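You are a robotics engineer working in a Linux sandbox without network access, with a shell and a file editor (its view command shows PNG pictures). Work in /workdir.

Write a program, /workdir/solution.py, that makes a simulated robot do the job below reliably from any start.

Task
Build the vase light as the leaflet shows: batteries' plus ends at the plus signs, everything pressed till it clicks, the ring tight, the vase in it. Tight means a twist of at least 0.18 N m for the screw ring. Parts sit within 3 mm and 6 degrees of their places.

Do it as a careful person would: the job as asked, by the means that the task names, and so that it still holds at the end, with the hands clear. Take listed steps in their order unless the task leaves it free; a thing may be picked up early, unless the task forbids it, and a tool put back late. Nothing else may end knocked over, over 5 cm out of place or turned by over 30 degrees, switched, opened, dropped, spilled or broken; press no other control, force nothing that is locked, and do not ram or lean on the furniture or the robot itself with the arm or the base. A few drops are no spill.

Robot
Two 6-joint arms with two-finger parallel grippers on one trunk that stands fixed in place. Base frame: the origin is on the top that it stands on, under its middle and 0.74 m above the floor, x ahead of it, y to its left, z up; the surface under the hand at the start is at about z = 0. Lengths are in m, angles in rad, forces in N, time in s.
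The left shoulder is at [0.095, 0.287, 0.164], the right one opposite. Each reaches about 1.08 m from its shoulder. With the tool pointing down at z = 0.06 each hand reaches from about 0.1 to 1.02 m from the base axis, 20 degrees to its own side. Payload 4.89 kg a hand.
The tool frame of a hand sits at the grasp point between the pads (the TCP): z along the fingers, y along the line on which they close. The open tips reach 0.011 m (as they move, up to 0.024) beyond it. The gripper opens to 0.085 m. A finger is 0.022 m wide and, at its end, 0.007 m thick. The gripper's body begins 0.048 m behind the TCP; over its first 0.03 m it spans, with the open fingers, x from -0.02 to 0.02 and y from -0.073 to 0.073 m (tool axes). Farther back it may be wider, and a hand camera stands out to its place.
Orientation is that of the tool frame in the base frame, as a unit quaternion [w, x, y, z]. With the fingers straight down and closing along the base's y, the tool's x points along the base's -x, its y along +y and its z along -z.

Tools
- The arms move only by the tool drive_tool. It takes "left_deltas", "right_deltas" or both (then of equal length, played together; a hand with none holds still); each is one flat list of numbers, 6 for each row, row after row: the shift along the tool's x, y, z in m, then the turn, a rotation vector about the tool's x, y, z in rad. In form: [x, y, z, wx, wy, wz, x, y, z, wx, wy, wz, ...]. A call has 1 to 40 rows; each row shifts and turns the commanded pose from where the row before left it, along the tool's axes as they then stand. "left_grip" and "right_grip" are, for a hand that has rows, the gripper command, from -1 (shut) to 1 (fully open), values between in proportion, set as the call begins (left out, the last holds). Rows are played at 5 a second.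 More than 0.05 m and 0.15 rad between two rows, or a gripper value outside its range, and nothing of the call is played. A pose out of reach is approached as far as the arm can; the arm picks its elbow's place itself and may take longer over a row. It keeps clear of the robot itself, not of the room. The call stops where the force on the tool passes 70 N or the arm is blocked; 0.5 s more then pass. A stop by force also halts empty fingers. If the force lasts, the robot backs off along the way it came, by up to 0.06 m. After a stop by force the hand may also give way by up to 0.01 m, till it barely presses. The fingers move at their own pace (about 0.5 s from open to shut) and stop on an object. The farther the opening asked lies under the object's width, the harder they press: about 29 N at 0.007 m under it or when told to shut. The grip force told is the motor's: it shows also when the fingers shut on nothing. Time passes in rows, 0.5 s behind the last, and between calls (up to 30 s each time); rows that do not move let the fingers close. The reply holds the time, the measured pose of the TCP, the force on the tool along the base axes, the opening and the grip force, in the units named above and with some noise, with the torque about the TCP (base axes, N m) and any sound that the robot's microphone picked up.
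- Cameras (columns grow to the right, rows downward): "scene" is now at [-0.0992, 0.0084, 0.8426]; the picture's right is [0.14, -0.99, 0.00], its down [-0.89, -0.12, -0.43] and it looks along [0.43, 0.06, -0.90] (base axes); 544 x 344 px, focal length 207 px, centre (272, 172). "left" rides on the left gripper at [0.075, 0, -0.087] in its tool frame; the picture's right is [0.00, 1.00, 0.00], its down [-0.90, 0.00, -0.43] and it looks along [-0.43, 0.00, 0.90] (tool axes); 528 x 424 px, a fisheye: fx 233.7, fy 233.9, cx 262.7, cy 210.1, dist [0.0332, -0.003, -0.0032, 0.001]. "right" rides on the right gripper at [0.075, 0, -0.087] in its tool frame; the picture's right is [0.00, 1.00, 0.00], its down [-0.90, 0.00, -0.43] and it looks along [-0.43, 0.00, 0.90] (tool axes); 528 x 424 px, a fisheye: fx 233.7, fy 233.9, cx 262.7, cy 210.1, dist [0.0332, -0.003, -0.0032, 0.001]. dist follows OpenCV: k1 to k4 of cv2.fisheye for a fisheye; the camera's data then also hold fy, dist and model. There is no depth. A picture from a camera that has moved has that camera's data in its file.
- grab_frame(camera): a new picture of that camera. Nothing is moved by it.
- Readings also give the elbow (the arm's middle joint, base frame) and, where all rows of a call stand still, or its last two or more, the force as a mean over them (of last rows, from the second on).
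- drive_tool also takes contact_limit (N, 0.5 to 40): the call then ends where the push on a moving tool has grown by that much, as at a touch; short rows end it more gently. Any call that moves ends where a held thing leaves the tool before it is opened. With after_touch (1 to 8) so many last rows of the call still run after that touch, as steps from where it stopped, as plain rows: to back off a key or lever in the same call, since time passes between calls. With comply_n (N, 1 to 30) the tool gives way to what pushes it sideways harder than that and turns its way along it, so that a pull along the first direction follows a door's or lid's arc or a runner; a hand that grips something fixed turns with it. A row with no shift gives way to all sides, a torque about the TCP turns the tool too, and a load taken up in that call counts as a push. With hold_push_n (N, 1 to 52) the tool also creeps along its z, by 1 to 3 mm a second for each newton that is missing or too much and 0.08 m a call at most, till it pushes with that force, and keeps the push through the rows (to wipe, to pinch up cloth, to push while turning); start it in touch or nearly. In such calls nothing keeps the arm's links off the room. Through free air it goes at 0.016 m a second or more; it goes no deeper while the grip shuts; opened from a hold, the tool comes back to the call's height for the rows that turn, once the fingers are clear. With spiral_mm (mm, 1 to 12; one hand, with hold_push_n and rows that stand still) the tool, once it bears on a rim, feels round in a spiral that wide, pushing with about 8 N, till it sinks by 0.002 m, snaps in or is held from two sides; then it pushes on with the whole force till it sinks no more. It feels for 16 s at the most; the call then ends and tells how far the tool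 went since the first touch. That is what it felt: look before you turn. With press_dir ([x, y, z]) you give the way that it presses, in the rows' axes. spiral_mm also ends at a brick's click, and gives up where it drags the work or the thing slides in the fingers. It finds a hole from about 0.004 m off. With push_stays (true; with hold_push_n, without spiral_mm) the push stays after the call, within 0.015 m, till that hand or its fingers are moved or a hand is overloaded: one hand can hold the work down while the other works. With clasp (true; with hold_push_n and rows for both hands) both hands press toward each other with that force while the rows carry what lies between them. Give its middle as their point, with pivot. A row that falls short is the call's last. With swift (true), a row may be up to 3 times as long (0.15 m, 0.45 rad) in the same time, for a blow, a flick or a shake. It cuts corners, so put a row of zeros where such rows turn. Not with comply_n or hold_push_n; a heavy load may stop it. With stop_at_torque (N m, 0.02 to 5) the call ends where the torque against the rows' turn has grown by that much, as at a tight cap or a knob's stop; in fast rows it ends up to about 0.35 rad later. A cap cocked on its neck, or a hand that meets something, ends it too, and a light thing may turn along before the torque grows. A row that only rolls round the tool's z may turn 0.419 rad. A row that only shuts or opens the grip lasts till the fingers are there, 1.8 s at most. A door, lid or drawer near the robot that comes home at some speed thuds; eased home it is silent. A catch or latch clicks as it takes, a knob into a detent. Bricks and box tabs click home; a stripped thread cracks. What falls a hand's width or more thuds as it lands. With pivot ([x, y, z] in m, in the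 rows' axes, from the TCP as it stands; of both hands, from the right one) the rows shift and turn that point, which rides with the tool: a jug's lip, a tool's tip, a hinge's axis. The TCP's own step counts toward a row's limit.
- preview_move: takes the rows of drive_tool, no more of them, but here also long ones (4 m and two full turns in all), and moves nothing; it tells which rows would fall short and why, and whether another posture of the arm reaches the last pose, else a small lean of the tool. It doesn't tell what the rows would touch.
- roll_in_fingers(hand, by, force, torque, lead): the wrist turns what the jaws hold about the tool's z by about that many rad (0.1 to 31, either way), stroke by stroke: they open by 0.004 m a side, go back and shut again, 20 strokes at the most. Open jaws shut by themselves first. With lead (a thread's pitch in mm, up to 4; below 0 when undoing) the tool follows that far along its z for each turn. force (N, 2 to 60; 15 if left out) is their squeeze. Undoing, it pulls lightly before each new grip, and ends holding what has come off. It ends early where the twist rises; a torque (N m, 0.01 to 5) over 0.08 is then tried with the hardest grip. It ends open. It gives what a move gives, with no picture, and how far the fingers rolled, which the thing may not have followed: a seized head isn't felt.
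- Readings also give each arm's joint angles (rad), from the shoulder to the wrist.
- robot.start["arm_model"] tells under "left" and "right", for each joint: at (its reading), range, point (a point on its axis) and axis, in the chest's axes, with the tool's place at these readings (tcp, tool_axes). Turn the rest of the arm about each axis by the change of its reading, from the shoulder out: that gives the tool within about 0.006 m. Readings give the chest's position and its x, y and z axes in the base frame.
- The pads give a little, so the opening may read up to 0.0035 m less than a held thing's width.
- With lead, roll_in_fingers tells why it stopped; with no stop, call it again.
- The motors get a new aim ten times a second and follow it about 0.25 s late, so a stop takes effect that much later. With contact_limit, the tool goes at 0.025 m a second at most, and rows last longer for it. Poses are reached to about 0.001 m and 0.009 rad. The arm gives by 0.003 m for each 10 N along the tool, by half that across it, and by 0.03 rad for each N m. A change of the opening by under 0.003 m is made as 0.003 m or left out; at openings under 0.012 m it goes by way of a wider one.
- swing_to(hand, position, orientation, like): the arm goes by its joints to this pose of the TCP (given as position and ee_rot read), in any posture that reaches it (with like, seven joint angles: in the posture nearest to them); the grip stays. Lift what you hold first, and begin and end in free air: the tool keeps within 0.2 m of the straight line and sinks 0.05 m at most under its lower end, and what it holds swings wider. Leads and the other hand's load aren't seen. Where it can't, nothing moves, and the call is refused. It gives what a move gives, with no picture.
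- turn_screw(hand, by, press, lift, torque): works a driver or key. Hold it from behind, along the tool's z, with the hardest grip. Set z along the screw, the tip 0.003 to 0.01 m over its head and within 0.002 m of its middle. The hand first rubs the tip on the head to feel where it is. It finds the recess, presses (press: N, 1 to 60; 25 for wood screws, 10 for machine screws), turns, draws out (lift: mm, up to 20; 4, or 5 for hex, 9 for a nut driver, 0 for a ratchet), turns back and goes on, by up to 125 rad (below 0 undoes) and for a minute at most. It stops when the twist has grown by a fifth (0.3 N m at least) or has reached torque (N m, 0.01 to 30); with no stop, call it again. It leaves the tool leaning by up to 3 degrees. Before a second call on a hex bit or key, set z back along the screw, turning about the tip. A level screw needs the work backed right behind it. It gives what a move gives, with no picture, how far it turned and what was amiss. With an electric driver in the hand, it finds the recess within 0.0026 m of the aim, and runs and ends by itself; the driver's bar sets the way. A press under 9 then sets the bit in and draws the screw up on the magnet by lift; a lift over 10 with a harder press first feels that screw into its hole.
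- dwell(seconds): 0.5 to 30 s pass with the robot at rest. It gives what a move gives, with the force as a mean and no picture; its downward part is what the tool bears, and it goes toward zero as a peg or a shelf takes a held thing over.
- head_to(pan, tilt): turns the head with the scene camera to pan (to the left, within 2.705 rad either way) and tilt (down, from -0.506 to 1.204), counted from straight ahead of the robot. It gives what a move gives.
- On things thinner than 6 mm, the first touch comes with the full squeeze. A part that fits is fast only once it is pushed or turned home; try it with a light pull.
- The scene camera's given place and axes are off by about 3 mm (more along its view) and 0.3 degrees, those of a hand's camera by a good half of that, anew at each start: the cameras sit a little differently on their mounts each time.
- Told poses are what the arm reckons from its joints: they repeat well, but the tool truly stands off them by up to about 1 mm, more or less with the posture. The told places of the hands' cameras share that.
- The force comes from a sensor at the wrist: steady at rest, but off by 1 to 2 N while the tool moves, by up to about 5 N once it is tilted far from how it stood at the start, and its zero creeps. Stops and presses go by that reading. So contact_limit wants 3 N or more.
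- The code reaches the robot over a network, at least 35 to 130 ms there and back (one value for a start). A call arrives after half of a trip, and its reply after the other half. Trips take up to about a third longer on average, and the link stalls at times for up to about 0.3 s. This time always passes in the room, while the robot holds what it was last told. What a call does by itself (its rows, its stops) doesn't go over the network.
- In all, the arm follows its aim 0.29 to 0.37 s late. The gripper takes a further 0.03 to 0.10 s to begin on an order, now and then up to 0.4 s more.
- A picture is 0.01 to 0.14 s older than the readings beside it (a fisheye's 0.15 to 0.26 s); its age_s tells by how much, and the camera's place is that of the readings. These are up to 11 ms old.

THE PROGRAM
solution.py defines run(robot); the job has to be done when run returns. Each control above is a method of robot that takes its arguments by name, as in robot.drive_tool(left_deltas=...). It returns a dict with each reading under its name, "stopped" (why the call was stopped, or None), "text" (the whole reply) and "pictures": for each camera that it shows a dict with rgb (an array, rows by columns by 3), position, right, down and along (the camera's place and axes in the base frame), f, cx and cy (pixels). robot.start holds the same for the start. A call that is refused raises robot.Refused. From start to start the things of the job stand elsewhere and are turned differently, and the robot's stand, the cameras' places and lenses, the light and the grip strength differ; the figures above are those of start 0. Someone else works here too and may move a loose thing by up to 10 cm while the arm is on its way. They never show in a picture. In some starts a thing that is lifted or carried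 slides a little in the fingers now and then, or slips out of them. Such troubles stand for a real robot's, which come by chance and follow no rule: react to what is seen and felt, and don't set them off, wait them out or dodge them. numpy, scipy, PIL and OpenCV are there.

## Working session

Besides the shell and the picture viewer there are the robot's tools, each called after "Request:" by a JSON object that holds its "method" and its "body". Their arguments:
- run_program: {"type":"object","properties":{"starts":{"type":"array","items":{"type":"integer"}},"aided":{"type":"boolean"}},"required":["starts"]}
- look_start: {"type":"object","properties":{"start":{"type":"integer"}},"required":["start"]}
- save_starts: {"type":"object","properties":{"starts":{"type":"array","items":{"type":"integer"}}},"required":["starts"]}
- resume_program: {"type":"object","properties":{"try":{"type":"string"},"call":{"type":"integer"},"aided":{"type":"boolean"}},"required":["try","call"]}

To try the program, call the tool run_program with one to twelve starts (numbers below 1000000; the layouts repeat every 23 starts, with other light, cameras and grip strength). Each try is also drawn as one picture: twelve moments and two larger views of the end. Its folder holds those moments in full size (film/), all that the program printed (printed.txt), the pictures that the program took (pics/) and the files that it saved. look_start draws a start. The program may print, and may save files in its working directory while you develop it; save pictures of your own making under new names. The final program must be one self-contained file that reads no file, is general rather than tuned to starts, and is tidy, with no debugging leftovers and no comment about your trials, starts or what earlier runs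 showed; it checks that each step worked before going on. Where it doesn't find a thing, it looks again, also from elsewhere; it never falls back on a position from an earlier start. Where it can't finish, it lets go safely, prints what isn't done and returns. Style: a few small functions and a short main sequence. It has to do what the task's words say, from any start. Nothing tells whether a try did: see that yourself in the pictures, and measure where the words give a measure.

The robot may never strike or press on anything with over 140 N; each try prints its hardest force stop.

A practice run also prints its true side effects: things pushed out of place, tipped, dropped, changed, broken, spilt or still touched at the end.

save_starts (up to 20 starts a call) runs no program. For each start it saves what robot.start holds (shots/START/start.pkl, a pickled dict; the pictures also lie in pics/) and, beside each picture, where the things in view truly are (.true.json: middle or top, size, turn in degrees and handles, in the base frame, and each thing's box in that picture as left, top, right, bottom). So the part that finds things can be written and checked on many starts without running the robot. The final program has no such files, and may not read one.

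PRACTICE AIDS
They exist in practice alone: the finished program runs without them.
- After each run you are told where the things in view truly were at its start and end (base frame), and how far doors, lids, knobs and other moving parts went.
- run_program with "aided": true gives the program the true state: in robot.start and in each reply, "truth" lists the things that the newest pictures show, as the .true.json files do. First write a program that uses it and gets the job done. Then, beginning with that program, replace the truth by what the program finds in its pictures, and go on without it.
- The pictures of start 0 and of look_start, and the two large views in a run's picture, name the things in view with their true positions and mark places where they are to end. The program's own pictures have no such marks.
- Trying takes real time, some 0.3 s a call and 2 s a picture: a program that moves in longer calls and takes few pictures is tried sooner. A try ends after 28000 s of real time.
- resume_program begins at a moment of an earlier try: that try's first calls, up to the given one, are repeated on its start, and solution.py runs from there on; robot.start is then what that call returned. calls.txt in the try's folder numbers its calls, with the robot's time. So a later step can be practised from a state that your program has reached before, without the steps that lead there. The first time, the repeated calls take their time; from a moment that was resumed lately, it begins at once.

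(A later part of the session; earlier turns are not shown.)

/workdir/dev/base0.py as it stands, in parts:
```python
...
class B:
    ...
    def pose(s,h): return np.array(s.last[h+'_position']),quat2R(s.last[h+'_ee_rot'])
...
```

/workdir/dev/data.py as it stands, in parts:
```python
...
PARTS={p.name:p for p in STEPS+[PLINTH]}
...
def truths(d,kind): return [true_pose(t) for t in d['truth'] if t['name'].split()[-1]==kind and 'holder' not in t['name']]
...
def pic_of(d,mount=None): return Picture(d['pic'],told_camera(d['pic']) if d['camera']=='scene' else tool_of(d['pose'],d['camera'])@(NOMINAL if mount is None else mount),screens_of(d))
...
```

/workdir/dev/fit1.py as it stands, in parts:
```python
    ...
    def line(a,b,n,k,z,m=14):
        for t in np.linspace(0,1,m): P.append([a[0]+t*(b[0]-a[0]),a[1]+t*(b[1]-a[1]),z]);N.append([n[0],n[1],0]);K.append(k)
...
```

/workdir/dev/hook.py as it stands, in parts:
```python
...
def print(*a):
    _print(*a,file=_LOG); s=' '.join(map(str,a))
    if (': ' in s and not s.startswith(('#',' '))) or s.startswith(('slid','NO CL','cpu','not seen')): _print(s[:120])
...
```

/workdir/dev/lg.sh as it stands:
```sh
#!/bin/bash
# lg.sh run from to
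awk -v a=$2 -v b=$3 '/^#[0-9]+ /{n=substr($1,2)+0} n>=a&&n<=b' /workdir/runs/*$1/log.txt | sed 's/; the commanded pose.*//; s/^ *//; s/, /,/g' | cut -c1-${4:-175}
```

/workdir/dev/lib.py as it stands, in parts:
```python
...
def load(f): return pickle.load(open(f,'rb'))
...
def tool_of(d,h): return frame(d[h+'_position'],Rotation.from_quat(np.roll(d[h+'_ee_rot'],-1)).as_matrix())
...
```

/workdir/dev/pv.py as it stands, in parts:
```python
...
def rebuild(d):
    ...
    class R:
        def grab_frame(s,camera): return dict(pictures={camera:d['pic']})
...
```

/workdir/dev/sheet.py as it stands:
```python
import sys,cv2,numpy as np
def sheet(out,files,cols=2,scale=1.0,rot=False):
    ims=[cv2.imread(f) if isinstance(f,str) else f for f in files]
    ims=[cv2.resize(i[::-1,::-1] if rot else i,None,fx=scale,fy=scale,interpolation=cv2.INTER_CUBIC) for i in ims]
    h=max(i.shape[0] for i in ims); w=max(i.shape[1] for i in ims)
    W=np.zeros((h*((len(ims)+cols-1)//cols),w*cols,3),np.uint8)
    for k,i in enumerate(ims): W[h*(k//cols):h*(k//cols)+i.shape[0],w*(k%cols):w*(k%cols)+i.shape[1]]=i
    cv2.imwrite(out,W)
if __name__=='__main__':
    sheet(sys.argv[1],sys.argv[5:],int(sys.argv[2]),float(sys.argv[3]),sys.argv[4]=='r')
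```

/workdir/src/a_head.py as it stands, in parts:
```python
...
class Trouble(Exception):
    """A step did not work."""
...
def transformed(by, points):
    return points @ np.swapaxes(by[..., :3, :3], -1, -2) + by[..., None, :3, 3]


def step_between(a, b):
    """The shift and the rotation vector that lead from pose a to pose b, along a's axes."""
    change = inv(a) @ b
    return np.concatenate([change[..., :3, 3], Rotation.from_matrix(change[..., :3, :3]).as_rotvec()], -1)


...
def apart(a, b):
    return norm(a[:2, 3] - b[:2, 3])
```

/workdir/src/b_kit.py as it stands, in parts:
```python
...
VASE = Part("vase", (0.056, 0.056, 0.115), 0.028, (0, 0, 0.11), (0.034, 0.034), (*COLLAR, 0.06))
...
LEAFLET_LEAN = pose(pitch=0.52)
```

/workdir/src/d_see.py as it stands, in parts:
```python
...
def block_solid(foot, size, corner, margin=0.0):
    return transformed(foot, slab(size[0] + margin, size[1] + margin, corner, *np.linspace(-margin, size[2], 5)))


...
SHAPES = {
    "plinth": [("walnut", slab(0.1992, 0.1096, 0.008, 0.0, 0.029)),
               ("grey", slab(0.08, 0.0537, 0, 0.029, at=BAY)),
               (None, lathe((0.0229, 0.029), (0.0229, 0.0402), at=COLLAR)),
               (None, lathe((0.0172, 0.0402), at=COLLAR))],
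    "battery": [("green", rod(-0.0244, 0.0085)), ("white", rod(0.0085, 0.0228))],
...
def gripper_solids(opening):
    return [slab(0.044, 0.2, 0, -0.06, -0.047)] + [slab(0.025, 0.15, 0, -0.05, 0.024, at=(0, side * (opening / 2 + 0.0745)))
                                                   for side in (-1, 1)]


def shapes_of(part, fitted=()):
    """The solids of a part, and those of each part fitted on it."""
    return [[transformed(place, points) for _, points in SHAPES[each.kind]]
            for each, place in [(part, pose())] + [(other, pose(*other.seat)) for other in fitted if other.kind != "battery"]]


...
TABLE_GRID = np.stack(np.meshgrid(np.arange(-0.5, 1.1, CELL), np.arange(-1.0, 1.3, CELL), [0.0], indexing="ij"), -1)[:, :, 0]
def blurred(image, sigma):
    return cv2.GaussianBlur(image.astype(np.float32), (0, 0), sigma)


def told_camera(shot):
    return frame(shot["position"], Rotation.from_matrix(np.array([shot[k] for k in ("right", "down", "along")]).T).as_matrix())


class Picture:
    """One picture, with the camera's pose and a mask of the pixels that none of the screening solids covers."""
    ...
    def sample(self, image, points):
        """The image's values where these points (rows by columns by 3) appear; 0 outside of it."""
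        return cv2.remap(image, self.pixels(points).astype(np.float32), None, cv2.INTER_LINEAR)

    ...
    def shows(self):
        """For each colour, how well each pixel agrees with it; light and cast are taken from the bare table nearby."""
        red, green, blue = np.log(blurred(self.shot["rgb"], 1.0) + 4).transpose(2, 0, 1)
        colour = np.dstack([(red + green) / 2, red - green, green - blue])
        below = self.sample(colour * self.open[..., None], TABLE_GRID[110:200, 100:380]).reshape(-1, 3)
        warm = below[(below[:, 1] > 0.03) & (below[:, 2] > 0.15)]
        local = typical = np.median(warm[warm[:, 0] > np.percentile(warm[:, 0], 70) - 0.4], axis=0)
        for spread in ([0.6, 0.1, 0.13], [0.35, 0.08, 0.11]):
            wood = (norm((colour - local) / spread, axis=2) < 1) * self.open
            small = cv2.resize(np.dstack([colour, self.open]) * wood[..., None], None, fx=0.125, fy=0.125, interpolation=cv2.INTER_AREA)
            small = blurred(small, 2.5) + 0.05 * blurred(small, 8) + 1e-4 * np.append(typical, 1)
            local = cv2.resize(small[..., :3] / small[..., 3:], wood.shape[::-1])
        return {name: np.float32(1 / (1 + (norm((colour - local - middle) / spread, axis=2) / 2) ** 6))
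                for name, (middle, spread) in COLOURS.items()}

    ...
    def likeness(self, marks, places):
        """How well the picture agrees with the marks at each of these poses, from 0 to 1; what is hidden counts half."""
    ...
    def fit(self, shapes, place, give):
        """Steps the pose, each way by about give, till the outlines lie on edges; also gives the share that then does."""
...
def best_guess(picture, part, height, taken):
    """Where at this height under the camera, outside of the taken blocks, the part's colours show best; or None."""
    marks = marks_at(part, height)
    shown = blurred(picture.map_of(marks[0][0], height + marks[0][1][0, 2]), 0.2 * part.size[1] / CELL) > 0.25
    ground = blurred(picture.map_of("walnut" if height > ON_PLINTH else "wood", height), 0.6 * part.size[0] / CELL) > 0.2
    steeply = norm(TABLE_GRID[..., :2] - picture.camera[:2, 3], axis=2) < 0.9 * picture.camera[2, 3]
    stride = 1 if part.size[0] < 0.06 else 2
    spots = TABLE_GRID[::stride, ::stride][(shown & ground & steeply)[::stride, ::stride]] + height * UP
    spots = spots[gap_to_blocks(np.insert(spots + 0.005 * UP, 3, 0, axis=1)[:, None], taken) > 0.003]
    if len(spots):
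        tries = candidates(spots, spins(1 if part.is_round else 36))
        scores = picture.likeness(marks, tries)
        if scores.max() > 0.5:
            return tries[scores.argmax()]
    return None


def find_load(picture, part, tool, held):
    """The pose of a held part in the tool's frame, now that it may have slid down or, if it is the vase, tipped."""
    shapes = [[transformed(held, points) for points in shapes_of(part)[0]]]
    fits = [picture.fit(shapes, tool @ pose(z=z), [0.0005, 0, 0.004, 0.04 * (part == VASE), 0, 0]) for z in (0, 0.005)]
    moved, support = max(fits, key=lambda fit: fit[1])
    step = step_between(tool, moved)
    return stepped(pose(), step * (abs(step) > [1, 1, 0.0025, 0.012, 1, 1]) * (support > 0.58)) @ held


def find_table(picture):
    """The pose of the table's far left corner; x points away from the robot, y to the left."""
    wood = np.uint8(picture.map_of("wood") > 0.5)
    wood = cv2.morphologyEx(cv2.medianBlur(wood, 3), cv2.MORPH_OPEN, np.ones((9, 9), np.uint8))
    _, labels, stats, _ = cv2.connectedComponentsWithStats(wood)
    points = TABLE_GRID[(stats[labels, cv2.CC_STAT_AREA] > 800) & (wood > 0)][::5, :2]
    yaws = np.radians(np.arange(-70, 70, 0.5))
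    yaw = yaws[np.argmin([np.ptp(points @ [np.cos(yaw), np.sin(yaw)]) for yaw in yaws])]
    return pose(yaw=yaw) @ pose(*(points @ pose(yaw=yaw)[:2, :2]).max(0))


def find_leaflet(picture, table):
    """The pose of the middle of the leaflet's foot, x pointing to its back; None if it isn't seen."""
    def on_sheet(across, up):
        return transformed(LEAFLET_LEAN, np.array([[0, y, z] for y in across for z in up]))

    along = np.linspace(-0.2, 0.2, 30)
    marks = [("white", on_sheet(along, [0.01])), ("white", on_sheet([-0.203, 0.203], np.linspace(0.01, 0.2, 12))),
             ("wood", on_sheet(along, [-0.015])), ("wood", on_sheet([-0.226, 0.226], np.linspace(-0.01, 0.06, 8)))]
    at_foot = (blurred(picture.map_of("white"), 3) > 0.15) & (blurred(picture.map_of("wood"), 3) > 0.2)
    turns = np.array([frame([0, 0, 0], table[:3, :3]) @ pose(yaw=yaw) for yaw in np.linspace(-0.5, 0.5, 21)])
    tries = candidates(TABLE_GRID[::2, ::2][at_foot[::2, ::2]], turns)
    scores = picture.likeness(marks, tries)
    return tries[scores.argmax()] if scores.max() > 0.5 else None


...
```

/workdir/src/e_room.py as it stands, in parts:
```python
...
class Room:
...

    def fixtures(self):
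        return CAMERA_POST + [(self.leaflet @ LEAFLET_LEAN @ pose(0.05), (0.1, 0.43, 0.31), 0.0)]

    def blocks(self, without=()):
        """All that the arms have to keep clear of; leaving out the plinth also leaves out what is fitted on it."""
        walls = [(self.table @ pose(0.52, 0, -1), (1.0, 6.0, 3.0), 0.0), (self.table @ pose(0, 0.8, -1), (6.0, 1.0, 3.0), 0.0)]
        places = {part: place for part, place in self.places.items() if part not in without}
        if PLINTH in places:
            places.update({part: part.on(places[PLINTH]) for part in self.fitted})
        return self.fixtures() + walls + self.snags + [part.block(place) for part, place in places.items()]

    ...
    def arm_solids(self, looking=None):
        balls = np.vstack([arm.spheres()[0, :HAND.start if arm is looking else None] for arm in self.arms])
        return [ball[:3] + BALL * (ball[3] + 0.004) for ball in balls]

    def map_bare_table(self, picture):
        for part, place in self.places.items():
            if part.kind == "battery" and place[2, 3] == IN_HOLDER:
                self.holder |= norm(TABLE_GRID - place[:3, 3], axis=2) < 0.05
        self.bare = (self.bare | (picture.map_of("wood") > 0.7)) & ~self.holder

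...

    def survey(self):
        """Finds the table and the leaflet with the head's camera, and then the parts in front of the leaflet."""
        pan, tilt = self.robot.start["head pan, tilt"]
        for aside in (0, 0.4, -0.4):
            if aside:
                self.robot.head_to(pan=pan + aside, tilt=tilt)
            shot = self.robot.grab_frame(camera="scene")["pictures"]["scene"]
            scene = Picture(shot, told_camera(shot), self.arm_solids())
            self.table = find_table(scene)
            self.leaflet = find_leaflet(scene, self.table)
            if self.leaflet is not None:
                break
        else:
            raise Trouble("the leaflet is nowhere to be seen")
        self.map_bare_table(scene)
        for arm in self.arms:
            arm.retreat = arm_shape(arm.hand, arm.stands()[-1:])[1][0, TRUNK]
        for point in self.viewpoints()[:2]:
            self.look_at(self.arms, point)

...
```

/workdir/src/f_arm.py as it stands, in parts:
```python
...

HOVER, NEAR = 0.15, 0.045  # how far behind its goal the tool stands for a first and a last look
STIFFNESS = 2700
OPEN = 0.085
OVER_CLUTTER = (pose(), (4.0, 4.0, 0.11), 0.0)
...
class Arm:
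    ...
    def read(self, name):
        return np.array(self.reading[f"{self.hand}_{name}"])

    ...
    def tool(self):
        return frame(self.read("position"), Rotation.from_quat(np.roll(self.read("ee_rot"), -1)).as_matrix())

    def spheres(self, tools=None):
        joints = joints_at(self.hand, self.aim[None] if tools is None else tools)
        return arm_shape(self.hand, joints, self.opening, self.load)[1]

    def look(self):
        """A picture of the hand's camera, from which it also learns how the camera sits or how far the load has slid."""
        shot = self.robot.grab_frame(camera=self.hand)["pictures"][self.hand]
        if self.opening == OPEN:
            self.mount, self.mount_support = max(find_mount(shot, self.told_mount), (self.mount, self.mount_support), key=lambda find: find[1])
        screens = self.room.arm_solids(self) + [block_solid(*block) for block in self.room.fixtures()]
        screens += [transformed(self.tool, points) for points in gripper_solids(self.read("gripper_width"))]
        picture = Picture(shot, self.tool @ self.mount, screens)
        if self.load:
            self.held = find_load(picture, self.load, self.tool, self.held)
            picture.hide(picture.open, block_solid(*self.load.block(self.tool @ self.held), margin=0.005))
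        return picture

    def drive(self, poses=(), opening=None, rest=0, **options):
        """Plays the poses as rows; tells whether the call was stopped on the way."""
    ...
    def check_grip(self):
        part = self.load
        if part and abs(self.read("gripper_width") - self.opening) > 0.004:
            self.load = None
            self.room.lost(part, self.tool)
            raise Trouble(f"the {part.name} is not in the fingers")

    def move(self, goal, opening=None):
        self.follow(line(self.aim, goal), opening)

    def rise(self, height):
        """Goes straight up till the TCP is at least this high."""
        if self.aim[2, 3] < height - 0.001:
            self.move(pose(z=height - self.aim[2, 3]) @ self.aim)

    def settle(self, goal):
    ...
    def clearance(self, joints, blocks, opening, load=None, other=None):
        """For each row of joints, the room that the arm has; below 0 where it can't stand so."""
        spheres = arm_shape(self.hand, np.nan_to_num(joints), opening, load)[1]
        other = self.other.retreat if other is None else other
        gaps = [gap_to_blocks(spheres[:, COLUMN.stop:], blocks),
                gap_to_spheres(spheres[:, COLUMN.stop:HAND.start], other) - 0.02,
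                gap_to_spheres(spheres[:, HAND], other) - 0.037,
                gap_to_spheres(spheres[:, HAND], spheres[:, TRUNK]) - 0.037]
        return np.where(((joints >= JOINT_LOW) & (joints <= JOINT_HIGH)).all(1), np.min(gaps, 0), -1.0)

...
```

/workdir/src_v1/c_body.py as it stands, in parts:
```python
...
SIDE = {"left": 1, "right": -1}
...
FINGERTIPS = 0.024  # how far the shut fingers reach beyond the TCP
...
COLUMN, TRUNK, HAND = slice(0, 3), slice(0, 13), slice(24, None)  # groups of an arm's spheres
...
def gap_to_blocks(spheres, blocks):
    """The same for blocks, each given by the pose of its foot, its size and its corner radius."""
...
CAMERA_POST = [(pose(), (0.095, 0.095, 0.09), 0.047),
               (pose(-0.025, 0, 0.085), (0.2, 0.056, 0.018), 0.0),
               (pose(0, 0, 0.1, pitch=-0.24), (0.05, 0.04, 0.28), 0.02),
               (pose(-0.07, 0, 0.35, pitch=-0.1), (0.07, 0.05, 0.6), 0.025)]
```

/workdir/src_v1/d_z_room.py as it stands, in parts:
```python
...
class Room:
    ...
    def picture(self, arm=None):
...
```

View /tmp/a.png

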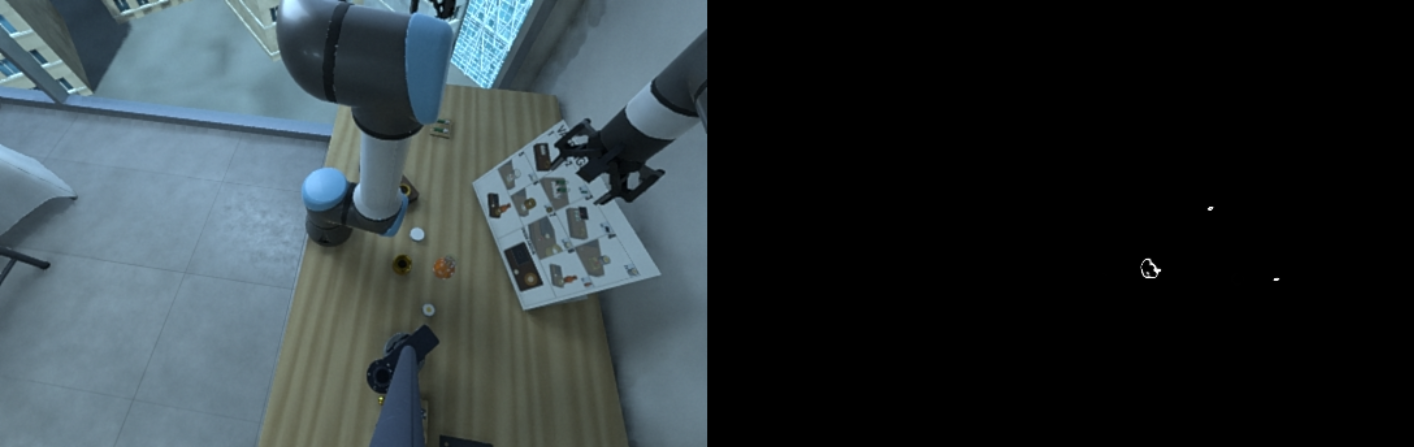

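```bash
cd /workdir && tail -30 dev/lib.py; cat > dev/evw.py <<'E'
from data import *
import pickle
def old(P,colour):
    below = P.sample(colour * P.open[..., None], TABLE_GRID[110:200, 100:380]).reshape(-1, 3)
    warm = below[(below[:, 1] > 0.03) & (below[:, 2] > 0.15)]
    return np.median(warm[warm[:, 0] > np.percentile(warm[:, 0], 70) - 0.4], axis=0) if len(warm) else np.zeros(3)
def new(P,colour):
    cells = TABLE_GRID[::2, ::2]
    below = P.sample(np.dstack([colour, P.open]), cells)[norm(cells - P.camera[:3, 3] * [1, 1, 0], axis=2) < 0.2+0.6*P.camera[2,3]]
    below = below[below[:, 3] == 1, :3]
    warm = below[below[:, 1:].sum(1) > np.percentile(below[:, 1:].sum(1), 80) - 0.15]
    return np.median(warm[warm[:, 0] > np.percentile(warm[:, 0], 70) - 0.4], axis=0), len(below), len(warm)/len(below)
fs=sorted(glob.glob('/workdir/runs/02[0-3]*/p*.pkl')); fs=[f for i,f in enumerate(fs) if i%2==0 or f.endswith('p003.pkl')]; print(len(fs)); N=[]
for f in fs:
    d=load(f); P=pic_of(d)
    red, green, blue = np.log(blurred(P.shot["rgb"], 1.0) + 4).transpose(2, 0, 1)
    colour = np.dstack([(red + green) / 2, red - green, green - blue])
    a=old(P,colour); b,n,s=new(P,colour); N.append((n,s))
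    if (abs(a-b)>[.35,.04,.06]).any() or s<.3: print(f[-22:],d['camera'],a,b,n,round(s,2))
print(np.percentile(N,[0,1,10,50],axis=0))
E
cd dev; export OMP_NUM_THREADS=1 OPENBLAS_NUM_THREADS=1; time python3 evw.py
```

```text
import sys,pickle,glob,os
sys.path.insert(0,'/workdir/dev'); sys.path.insert(0,'/workdir')
exec(compile(''.join(open(f).read() for f in sorted(glob.glob('/workdir/src/*.py'))),'core','exec'))
from sheet import sheet
def load(f): return pickle.load(open(f,'rb'))
def gam(im,g=0.7): return (255*(np.clip(im,0,255)/255.)**g).astype(np.uint8)
def tool_of(d,h): return frame(d[h+'_position'],Rotation.from_quat(np.roll(d[h+'_ee_rot'],-1)).as_matrix())
def spheres_of(d): return np.vstack([arm_shape(h,joints_at(h,tool_of(d,h)[None]),d[h+'_gripper_width'])[1][0] for h in SIDE])
563
/023_start240/p169.pkl right [5.16 0.12 0.24] [4.98 0.16 0.31] 1873 0.77
/023_start247/p003.pkl scene [4.41 0.19 0.27] [ 4.54 -0.05  0.16] 8324 0.52
[[ 580.      0.5 ]
 [ 639.      0.52]
 [ 886.2     0.7 ]
 [2036.      0.82]]
real	0m12.509s
user	0m11.449s
sys	0m0.988s
```

```bash
cd /workdir && python3 - <<'E'
s=open('src/d_see.py').read()
old=s[s.index('        below = self.sample(colour * self.open'):s.index('        local = typical')]
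new='''        nearby = norm(TABLE_GRID - self.camera[:3, 3] * [1, 1, 0], axis=2) < 0.2 + 0.6 * self.camera[2, 3]
        below = self.sample(colour, TABLE_GRID)[nearby & (self.sample(self.open, TABLE_GRID) == 1)]
        warm = below[below[:, 1:].sum(1) > np.percentile(below[:, 1:].sum(1), 80) - 0.15]
'''
s=s.replace(old,new); open('src/d_see.py','w').write(s)
E
cat > dev/evl.py <<'E'
from pv import *
import pickle
fs=sorted(glob.glob('/workdir/runs/0[12]*/p*.pkl')); R=[]
for f in fs:
    d=load(f)
    if d.get('camera') not in SIDE or 'arms' not in d: continue
    a=d['arms'][d['camera']]
    if not a['load'] or a['load']=='plinth' or 'mount' not in a: continue
    part=PARTS[a['load']]; T=tool_of(d['pose'],d['camera']); t=truths(d,part.kind)
    if not t: continue
    t=min(t,key=lambda t:apart(t,T))
    if apart(t,T)>.012: continue
    tt=[x for x in d['truth'] if x['name'].split()[-1]==part.kind and norm(np.subtract(x['centre'],T[:3,3]))<.1]
    if not tt: continue
    truez=transformed(inv(T),np.array([tt[0]['centre']]))[0,2]+part.size[2]/2-part.grip_at[2]
    R.append((f,part.kind,truez))
pickle.dump(R,open('loads.pkl','wb'))
for k in SHAPES:
    z=np.array([r[2] for r in R if r[1]==k])*1000
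    if len(z): print(k,len(z),np.percentile(z,[0,5,50,95]).round(1),np.sort(z)[-8:].round(1))
E
cd dev; export OMP_NUM_THREADS=1 OPENBLAS_NUM_THREADS=1; time python3 evl.py
```

```text
Traceback (most recent call last):
  File "/workdir/dev/evl.py", line 6, in <module>
    if d.get('camera') not in SIDE or 'arms' not in d: continue
       ^^^^^
AttributeError: 'list' object has no attribute 'get'

real	0m0.369s
user	0m0.342s
sys	0m0.020s
```

```bash
cd /workdir/dev; sed -i "s#glob.glob('/workdir/runs/0\[12\]\*/p\*.pkl')#glob.glob('/workdir/runs/0[12]*/p[0-9]*.pkl')#" evl.py; export OMP_NUM_THREADS=1 OPENBLAS_NUM_THREADS=1; time python3 evl.py
```

```text
battery 148 [-2.6 -1.1  0.1 45. ] [45.  45.  45.1 45.2 45.3 45.4 45.5 47. ]
cover 122 [-2.  -0.5  0.5  6.4] [6.3 6.4 6.4 6.5 6.6 6.6 6.9 7.3]
puck 63 [-1.3 -0.7  0.2  1.4] [1.2 1.2 1.3 1.4 1.4 1.5 4.2 5. ]
cap 66 [-1.2 -1.  -0.   1.4] [1.  1.2 1.2 1.3 1.4 1.4 1.4 4.2]
ring 148 [-1.3 -0.7  0.1  4.7] [6.2 6.7 6.8 6.9 7.  7.1 7.1 7.1]
knob 54 [-3.  -0.9  0.1  1.4] [0.7 0.8 0.9 1.  1.3 1.6 1.6 1.7]
vase 64 [-1.5 -1.1  0.1 23.9] [23.1 23.2 23.4 23.4 24.  24.  24.7 24.7]
real	0m1.067s
user	0m0.492s
sys	0m0.386s
```

```bash
cd /workdir/dev; cat > evl2.py <<'E'
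from pv import *
import pickle
R=load('loads.pkl'); out=[]
for f,kind,tz in R:
    if tz>.03: continue
    d=load(f); room,arm=rebuild(d); part=arm.load; held=arm.held.copy(); arm.load=None
    arm.load=part
    screens = room.arm_solids(arm) + [transformed(arm.tool, points) for points in gripper_solids(arm.read("gripper_width"))]
    P=Picture(d['pic'],arm.tool@arm.mount,screens)
    held[2,3]=part.grip_at[2]
    shapes = [[transformed(held, points) for points in shapes_of(part)[0]]]
    zs=np.arange(0,part.size[2]+FINGERTIPS-part.grip_at[2],.005)
    fits=[P.fit(shapes, arm.tool @ pose(z=z), [0.0005, 0, 0.004, 0.04 * (part == VASE), 0, 0]) for z in zs]
    out.append((f,kind,tz,[(step_between(arm.tool,m)[2],s) for m,s in fits]))
pickle.dump(out,open('loads2.pkl','wb'))
E
export OMP_NUM_THREADS=1 OPENBLAS_NUM_THREADS=1; time python3 evl2.py; cat > evl3.py <<'E'
from data import *
out=load('loads2.pkl')
for kind in SHAPES:
    rows=[r for r in out if r[1]==kind]
    if not rows: continue
    E=[];bad=[]
    for f,k,tz,fits in rows:
        z,s=max(fits,key=lambda x:x[1]); z0,s0=fits[0]
        est=z*(s>.58)*(abs(z)>.0025)
        E.append(est-tz)
        if abs(est-tz)>.003: bad.append(f"{f[-21:-4]} t{tz*1000:.1f} "+' '.join(f'{z*1000:.0f}:{s:.2f}' for z,s in fits))
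    print(kind,len(rows),'bad',len(bad)); print('\n'.join('   '+b for b in bad[:14]))
for f,k,tz,fits in out:
    if tz>.02: print(f"{f[-21:-4]} t{tz*1000:.1f} "+' '.join(f'{z*1000:.0f}:{s:.2f}' for z,s in fits))
E
python3 evl3.py
```

```text
Traceback (most recent call last):
  File "/workdir/dev/evl2.py", line 9, in <module>
    P=Picture(d['pic'],arm.tool@arm.mount,screens)
                       ~~~~~~~~^~~~~~~~~~
ValueError: matmul: Input operand 1 has a mismatch in its core dimension 0, with gufunc signature (n?,k),(k,m?)->(n?,m?) (size 6 is different from 4)

real	0m0.313s
user	0m0.277s
sys	0m0.036s
Traceback (most recent call last):
  File "/workdir/dev/evl3.py", line 2, in <module>
    out=load('loads2.pkl')
  File "/workdir/dev/lib.py", line 5, in load
    def load(f): return pickle.load(open(f,'rb'))
                                    ~~~~^^^^^^^^
FileNotFoundError: [Errno 2] No such file or directory: 'loads2.pkl'
```

```bash
cd /workdir/dev; python3 - <<'E'
s=open('evl2.py').read()
s=s.replace("    arm.load=part\n","    arm.load=part\n    if np.shape(arm.mount)!=(4,4):\n        k=(f.split('/')[-2],d['camera']); arm.mount=MOUNTS.get(k)\n        if arm.mount is None: continue\n")
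s=s.replace("    d=load(f); room,arm=rebuild(d)","    d=load(f)\n    for k,v in dict(table=None,leaflet=None,fitted=[],places={}).items(): d.setdefault(k,v)\n    room,arm=rebuild(d)")
open('evl2.py','w').write(s)
E
export OMP_NUM_THREADS=1 OPENBLAS_NUM_THREADS=1; time python3 evl2.py;python3 evl3.py
```

```text
battery 128 bad 1
   023_start243/p049 t3.2 1:0.52 2:0.52
cover 122 bad 0

puck 63 bad 0

cap 66 bad 0

ring 148 bad 8
   s/012_start3/p144 t7.1 5:0.52 5:0.50 5:0.50 11:0.42 21:0.44 30:0.48
   s/012_start3/p146 t7.1 5:0.53 5:0.48 5:0.45 11:0.44 18:0.36 28:0.27
   s/012_start3/p156 t6.9 5:0.57 5:0.52 5:0.49 11:0.45 19:0.34 31:0.44
   s/012_start3/p158 t6.7 5:0.51 5:0.50 6:0.39 11:0.47 19:0.36 28:0.39
   s/012_start3/p168 t7.1 5:0.56 5:0.50 5:0.48 11:0.45 19:0.31 28:0.36
   s/012_start3/p170 t7.0 5:0.52 5:0.51 5:0.43 11:0.47 17:0.36 28:0.27
   021_start230/p131 t-0.2 3:0.76 3:0.74 7:0.45 14:0.42 22:0.40 23:0.44
   021_start234/p353 t-0.7 -0:0.55 3:0.50 8:0.45 14:0.51 16:0.64 22:0.38
knob 54 bad 0

vase 64 bad 5
   022_start236/p278 t0.5 -1:0.59 7:0.51 7:0.57 7:0.61 20:0.45 20:0.45
   023_start232/p301 t23.1 7:0.46 7:0.40 9:0.42 24:0.57 26:0.44 29:0.49
   023_start246/p218 t1.0 4:0.60 8:0.60 8:0.61 8:0.66 11:0.55 24:0.32
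   023_start246/p224 t1.1 3:0.60 4:0.57 8:0.59 8:0.62 11:0.59 25:0.49
   023_start246/p226 t0.3 4:0.62 6:0.59 7:0.67 8:0.66 11:0.51 23:0.35
023_start232/p242 t24.0 7:0.44 11:0.42 11:0.40 11:0.47 25:0.75 25:0.76
023_start232/p244 t24.7 8:0.45 11:0.47 11:0.49 11:0.48 25:0.69 26:0.69
023_start232/p253 t24.0 6:0.36 10:0.39 10:0.42 11:0.43 25:0.72 26:0.68
023_start232/p255 t24.7 10:0.44 10:0.42 11:0.46 21:0.58 26:0.64 26:0.63
023_start232/p268 t23.4 9:0.44 9:0.39 9:0.39 10:0.38 23:0.79 23:0.79
023_start232/p270 t23.2 1:0.38 9:0.46 9:0.43 21:0.62 23:0.74 23:0.70
023_start232/p284 t22.9 5:0.34 9:0.40 9:0.40 18:0.51 23:0.78 24:0.80
023_start232/p286 t23.0 10:0.44 10:0.44 10:0.45 20:0.55 25:0.64 25:0.68
023_start232/p299 t23.4 9:0.43 10:0.45 10:0.45 23:0.57 25:0.66 27:0.52
023_start232/p301 t23.1 7:0.46 7:0.40 9:0.42 24:0.57 26:0.44 29:0.49
real	0m30.144s
user	0m29.175s
sys	0m0.901s
```

```bash
cd /workdir; for f in runs/*/log.txt; do grep -n -E "left the|leaves|slipp|thud|is not in the fingers" $f | head -6 | sed "s#^#${f:5:13} #" | sed 's/; the commanded.*//' | cut -c1-230; done | head -70
```

```text
016_start1/lo 173:#149 t233 l move<fetch n6 [0.295, -0.3724, 0.1766] F [0.2, -1.0, -0.4] w 0.0 25.4 stopped in row 5 (left hand): the held thing left the tool
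016_start1/lo 174:screw ring: the left hand did not arrive (stopped in row 5 (left hand): the held thing left the tool
016_start1/lo 177:screw ring: the screw ring is not in the fingers
016_start12/l 22:first battery: the plinth is not in the fingers
016_start3/lo 117:#104 t186 l travel<home_in<bring_over_seat n19 [0.3558, 0.5697, 0.2025] F [-0.1, -0.3, 0.2] w 0.0 31.5 heard: thud stopped in row 5 (left hand): the held thing left the tool
016_start3/lo 118:battery cover: the left hand did not arrive (stopped in row 5 (left hand): the held thing left the tool
016_start3/lo 120:battery cover: the battery cover is not in the fingers
019_start104/ 25:#25 t52 l travel<set_down<fetch n10 [-0.0485, 0.1227, 0.1744] F [-0.2, 0.2, 0.8] w 0.0 17.8 heard: thud stopped in row 10 (left hand): the held thing left the tool
019_start104/ 26:first battery: the first battery is not in the fingers
019_start104/ 78:#73 t132 l travel<home_in<bring_over_seat n32 [0.1293, -0.0083, 0.1984] F [-0.4, -0.1, 0.4] w 0.0 19.3 heard: thud stopped in row 6 (left hand): the held thing left the tool
019_start104/ 79:second battery: the second battery is not in the fingers
019_start48/l 43:#37 t63 r move<home_in<bring_over_seat n5 [0.2464, -0.0607, 0.0885] F [0.4, 0.5, -0.3] w 0.0 20.8 heard: thud stopped in row 4 (right hand): the held thing left the tool
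019_start48/l 44:first battery: the first battery is not in the fingers
022_start232/ 57:#45 t80 r travel<home_in<over_seat n13 [0.2071, -0.016, 0.1955] F [-1.1, 0.0, 0.6] w 0.0 32.6 heard: thud stopped in row 11 (right hand): the held thing left the tool
022_start232/ 58:second battery: the second battery is not in the fingers
022_start232/ 73:second battery: the second battery is not in the fingers
022_start232/ 88:second battery: the second battery is not in the fingers
022_start232/ 89:#68 t110 r move<rise<back_off n7 [0.162, 0.2139, 0.1022] F [-0.5, -1.1, 0.3] w 0.0 33.2 stopped in row 3 (right hand): the held thing left the tool
022_start232/ 105:second battery: the second battery is not in the fingers
023_start240/ 22:#18 t33 l move<fetch n6 [0.6175, 0.3956, 0.1866] F [-0.2, 0.2, -0.5] w 0.0 18.0 heard: thud stopped in row 6 (left hand): the held thing left the tool
023_start240/ 23:first battery: the first battery is not in the fingers
023_start240/ 72:#56 t95 l move<fetch n6 [0.5814, 0.3697, 0.1864] F [-0.5, -0.3, -0.4] w 0.0 20.0 heard: thud stopped in row 6 (left hand): the held thing left the tool
023_start240/ 73:second battery: the second battery is not in the fingers
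023_start240/ 235:#178 t320 r move<fetch n6 [0.1126, 0.2489, 0.1756] F [-0.7, 0.7, 0.2] w 0.0 19.3 stopped in row 5 (right hand): the held thing left the tool
023_start240/ 236:screw ring: the screw ring is not in the fingers
```

```bash
cd /workdir; bash dev/lg.sh 023_start240 176 190 200; echo; bash dev/lg.sh 016_start3 100 112 200; echo;  bash dev/lg.sh 016_start1 147 156 200; ls -d runs/*/ | wc -l; ls -d runs/0{16..23}_*/ | wc -l
```

```text
#176 t317 r feel<lower<take n11 [0.0909,0.27,0.0294] F [-0.4,0.6,0.9] w 0.0684 0.1
#177 t319 r take<fetch n1 [0.091,0.2699,0.0297] F [-0.3,1.0,1.0] w 0.0544 25.2
#178 t320 r move<fetch n6 [0.1126,0.2489,0.1756] F [-0.7,0.7,0.2] w 0.0 19.3 stopped in row 5 (right hand): the held thing left the tool
screw ring: the screw ring is not in the fingers
#179 t322 r move<rise<back_off n3 [0.1128,0.2492,0.1999] F [-0.3,0.5,-0.6] w 0.0 19.4
#180 t324 r travel<look_at<search n9 [0.0726,0.249,0.2997] F [0.3,0.2,0.2] w 0.0851 0.0
#181 pic right screw ring ['look_at','search']
moved screw ring ([0.089,0.273,0.016],-88.0,0) -> ([0.12,0.291,0.016],-105.0,0)
seen vas(1.1 -1.3) kno(-0.6 -2.2) rin+NEW[0.119 0.291 0.   ](0.3 -0.5)
#182 t326 l stand_aside<travel<home_in n3 [-0.4378,0.7386,0.3683] F [0.0,0.8,-0.3] w 0.0448 0.0
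#183 t329 r travel<home_in<take n10 [0.131,0.284,0.1784] F [-0.1,0.5,0.5] w 0.0684 0.0
#184 pic right screw ring ['home_in','take','fetch']
seen rin(-0.2 -0.7)
#185 t331 r move<home_in<take n5 [0.1298,0.2854,0.0716] F [-0.3,0.6,0.6] w 0.0684 0.1
#186 pic right screw ring ['home_in','take','fetch']
seen rin(-0.2 -0.4)
#187 t333 r move<home_in<take n3 [0.1297,0.2854,0.0717] F [-0.5,0.8,0.6] w 0.0684 0.1
#188 t334 r move<settle<take n3 [0.1275,0.2873,0.0568] F [0.1,0.2,0.4] w 0.0684 0.1
#189 t335 r move<settle<take n3 [0.127,0.2864,0.0571] F [-0.2,0.3,-0.1] w 0.0684 0.1
#190 t337 r move<settle<take n3 [0.1285,0.2867,0.0566] F [-0.1,0.6,0.0] w 0.0684 0.2

#100 t179 l move<settle<take n3 [0.2775,0.5988,0.0618] F [0.4,0.0,0.2] w 0.0317 0.1
#101 t181 l feel<take<fetch n8 [0.277,0.5981,0.0318] F [-0.2,0.0,0.4] w 0.0317 0.0
#102 t182 l take<fetch n1 [0.277,0.5981,0.0319] F [-0.1,0.0,1.3] w 0.0141 39.5
#103 t184 l move<fetch n6 [0.2772,0.5984,0.1816] F [-0.1,0.3,-0.3] w 0.0141 39.6
#104 t186 l travel<home_in<bring_over_seat n19 [0.3558,0.5697,0.2025] F [-0.1,-0.3,0.2] w 0.0 31.5 heard: thud stopped in row 5 (left hand): the held thing left the tool
battery cover: the left hand did not arrive (stopped in row 5 (left hand): the held thing left the tool
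#105 t190 l travel<home_in<bring_over_seat n14 [0.5346,0.3364,0.2086] F [0.1,0.8,-0.1] w 0.0 32.0
battery cover: the battery cover is not in the fingers
#106 t192 l travel<look_at<search n5 [0.5691,0.316,0.2996] F [-0.3,0.4,0.1] w 0.0851 0.1
#107 pic left battery cover ['look_at','search','fetch']
moved battery cover ([0.277,0.598,0.01],-95.0,0) -> ([0.324,0.583,0.01],-117.0,0)
#108 t196 l travel<home_in<take n15 [0.3239,0.5826,0.1821] F [0.8,0.0,-0.4] w 0.0317 0.1
#109 pic left battery cover ['home_in','take','fetch']
#110 t198 l move<home_in<take n5 [0.3237,0.5825,0.077] F [-0.2,0.1,0.2] w 0.0317 0.0
#111 pic left battery cover ['home_in','take','fetch']
#112 t199 l move<settle<take n3 [0.3236,0.5826,0.0623] F [-0.4,0.0,-0.1] w 0.0317 0.0

#147 t230 l feel<take<fetch n8 [0.2951,-0.3724,0.0284] F [0.0,-0.7,0.7] w 0.0732 0.1
#148 t231 l take<fetch n1 [0.2951,-0.3724,0.0285] F [-0.4,0.4,3.1] w 0.0559 32.3
#149 t233 l move<fetch n6 [0.295,-0.3724,0.1766] F [0.2,-1.0,-0.4] w 0.0 25.4 stopped in row 5 (left hand): the held thing left the tool
screw ring: the left hand did not arrive (stopped in row 5 (left hand): the held thing left the tool
#150 t234 l move<rise<back_off n3 [0.2949,-0.3722,0.2003] F [0.0,-0.4,-0.7] w 0.0 25.6
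#151 t238 l travel<home_in<bring_over_seat n14 [0.2859,-0.1986,0.2189] F [-0.1,-0.8,-0.1] w 0.0 26.0
screw ring: the screw ring is not in the fingers
#152 t240 l travel<look_at<search n5 [0.2859,-0.158,0.3] F [-0.2,-0.8,-0.8] w 0.0852 0.0
#153 pic left screw ring ['look_at','search','fetch']
moved screw ring ([0.295,-0.372,0.016],-81.0,0) -> ([0.289,-0.335,0.016],-81.0,0)
#154 t242 l travel<home_in<take n8 [0.2887,-0.3348,0.1783] F [0.2,-0.2,0.1] w 0.0732 0.0
#155 pic left screw ring ['home_in','take','fetch']
#156 t244 l move<home_in<take n5 [0.2888,-0.3351,0.0732] F [0.1,-0.2,-0.2] w 0.0732 0.1
55
40
```

```bash
cd /workdir && python3 - <<'E'
def sub(f,*pairs):
    s=open(f).read()
    for a,b in pairs:
        assert s.count(a)==1,(f,a,s.count(a)); s=s.replace(a,b)
    open(f,'w').write(s)
sub('src/d_see.py',
('''    fits = [picture.fit(shapes, tool @ pose(z=z), [0.0005, 0, 0.004, 0.04 * (part == VASE), 0, 0]) for z in (0, 0.005)]
    moved, support = max(fits, key=lambda fit: fit[1])
''','''    slides = np.arange(0, part.size[2] + FINGERTIPS - held[2, 3] - 0.004, 0.005)
    fits = [picture.fit(shapes, tool @ pose(z=z), [0.0005, 0, 0.004, 0.04 * (part == VASE), 0, 0]) for z in (0, *slides[1:])]
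    moved, support = max(fits, key=lambda fit: fit[1] - 0.1 * (step_between(tool, fit[0])[2] > 0.0025))
'''))
sub('src/f_arm.py',
('''        gaps = [gap_to_blocks(spheres[:, COLUMN.stop:], blocks),
''','''        gaps = [gap_to_blocks(spheres[:, COLUMN.stop:], blocks),
                gap_to_blocks(spheres[:, COLUMN.stop:], CAMERA_POST) - 0.02,
'''),
('''        """Goes straight up till the TCP is at least this high."""
        if self.aim[2, 3] < height - 0.001:
            self.move(pose(z=height - self.aim[2, 3]) @ self.aim)
''','''        """Goes straight up, as far as it can, till the TCP is this high."""
        if self.aim[2, 3] < height - 0.001:
            self.drive(line(self.aim, pose(z=height - self.aim[2, 3]) @ self.aim), rest=2)
            self.check_grip()
'''),
('''HOVER, NEAR = 0.15, 0.045  # how far behind its goal the tool stands for a first and a last look
''','''HOVER, NEAR = 0.15, 0.045  # how far behind its goal the tool stands for a first and a last look
FEEL_FROM = 0.034          # from how far behind its goal it feels its way
'''))
sub('src/e_room.py',
('''    def fixtures(self):
        return CAMERA_POST + [(self.leaflet @ LEAFLET_LEAN @ pose(0.05), (0.1, 0.43, 0.31), 0.0)]
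''','''    def leaflet_block(self):
        return self.leaflet @ LEAFLET_LEAN @ pose(0.05), (0.1, 0.43, 0.31), 0.0
'''),
('self.fixtures() + walls','CAMERA_POST + [self.leaflet_block()] + walls'),
('''    def survey(self):
        """Finds the table and the leaflet with the head's camera, and then the parts in front of the leaflet."""
        pan, tilt = self.robot.start["head pan, tilt"]
        for aside in (0, 0.4, -0.4):
            if aside:
                self.robot.head_to(pan=pan + aside, tilt=tilt)
            shot = self.robot.grab_frame(camera="scene")["pictures"]["scene"]
            scene = Picture(shot, told_camera(shot), self.arm_solids())
            self.table = find_table(scene)
            self.leaflet = find_leaflet(scene, self.table)
            if self.leaflet is not None:
                break
        else:
            raise Trouble("the leaflet is nowhere to be seen")
        self.map_bare_table(scene)
''','''    def survey(self, tried):
        """Finds the table and the leaflet with the head's camera, and then the parts in front of the leaflet."""
        for arm in self.arms:
            arm.rise(arm.aim[2, 3] + (0.02 if tried else 0.1))
        if tried:
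            pan, tilt = self.robot.start["head pan, tilt"]
            self.robot.head_to(pan=pan - 0.15 * tried * (-1) ** tried, tilt=tilt)
        shot = self.robot.grab_frame(camera="scene")["pictures"]["scene"]
        scene = Picture(shot, told_camera(shot), self.arm_solids())
        self.table = find_table(scene)
        self.leaflet = find_leaflet(scene, self.table)
        self.map_bare_table(scene)
'''))
sub('src/f_arm.py',("[block_solid(*block) for block in self.room.fixtures()]","[block_solid(*block) for block in CAMERA_POST + [self.room.leaflet_block()]]"))
sub('src/d_see.py',
('''    """The pose of the middle of the leaflet's foot, x pointing to its back; None if it isn't seen."""''','''    """The pose of the middle of the leaflet's foot, x pointing to its back."""'''),
('''    scores = picture.likeness(marks, tries)
    return tries[scores.argmax()] if scores.max() > 0.5 else None
''','''    scores = picture.likeness(marks, tries)
    if scores.max() < 0.5:
        raise Trouble("the leaflet is not seen")
    return tries[scores.argmax()]
'''),
('''    yaws = np.radians(np.arange(-70, 70, 0.5))
''','''    if len(points) < 1000:
        raise Trouble("the table is not seen")
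    yaws = np.radians(np.arange(-70, 70, 0.5))
'''))
E
grep -n "fixtures" src/*.py dev/*.py; cat dev/evs.py | head -30
```

```text
from data import *
from layouts import layout
import time
E=[];SC=[];t0=time.time(); MS=[]
for k in range(60):
    d=load(f'shots/{k}/start.pkl'); P=Picture(d['pictures']['scene'],told_camera(d['pictures']['scene']),[s[:3]+BALL*(s[3]+.004) for s in spheres_of(d)])
    T=find_table(P); L=find_leaflet(P,T); t=[t for t in layout(k%23) if t['name']=='leaflet']; SC.append(P.last)
    if L is None: print(k,'none',P.last); continue
    if t:
        e=step_between(pose(*t[0]['centre'][:2],0,np.radians(t[0]['yaw']+90))@pose(-.0965),L)[[0,1,5]]*1000; E.append(e)
        if abs(e[:2]).max()>25: print(k,e,P.last)
    else: print(k,(inv(T)@L)[:2,3],P.last)
    if k>22 and (norm(T[:2,3]-TT[k%23][:2,3])>.04): print(k,'table',T[:2,3],TT[k%23][:2,3])
    TT=globals().setdefault('TT',{}); TT[k]=T
    for h in SIDE: m,s=find_mount(d['pictures'][h],inv(tool_of(d,h))@told_camera(d['pictures'][h])); MS.append([*step_between(NOMINAL,m)*1000,s])
print(np.mean(E,0),np.std(E,0),np.abs(E).max(0),np.percentile(SC,[0,10,50]),(time.time()-t0)/60); MS=np.array(MS); print(MS.mean(0),MS.std(0),np.sort(MS[:,6])[:8])
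print([ (TT[k][:2,3].round(2).tolist()) for k in range(23)])
```

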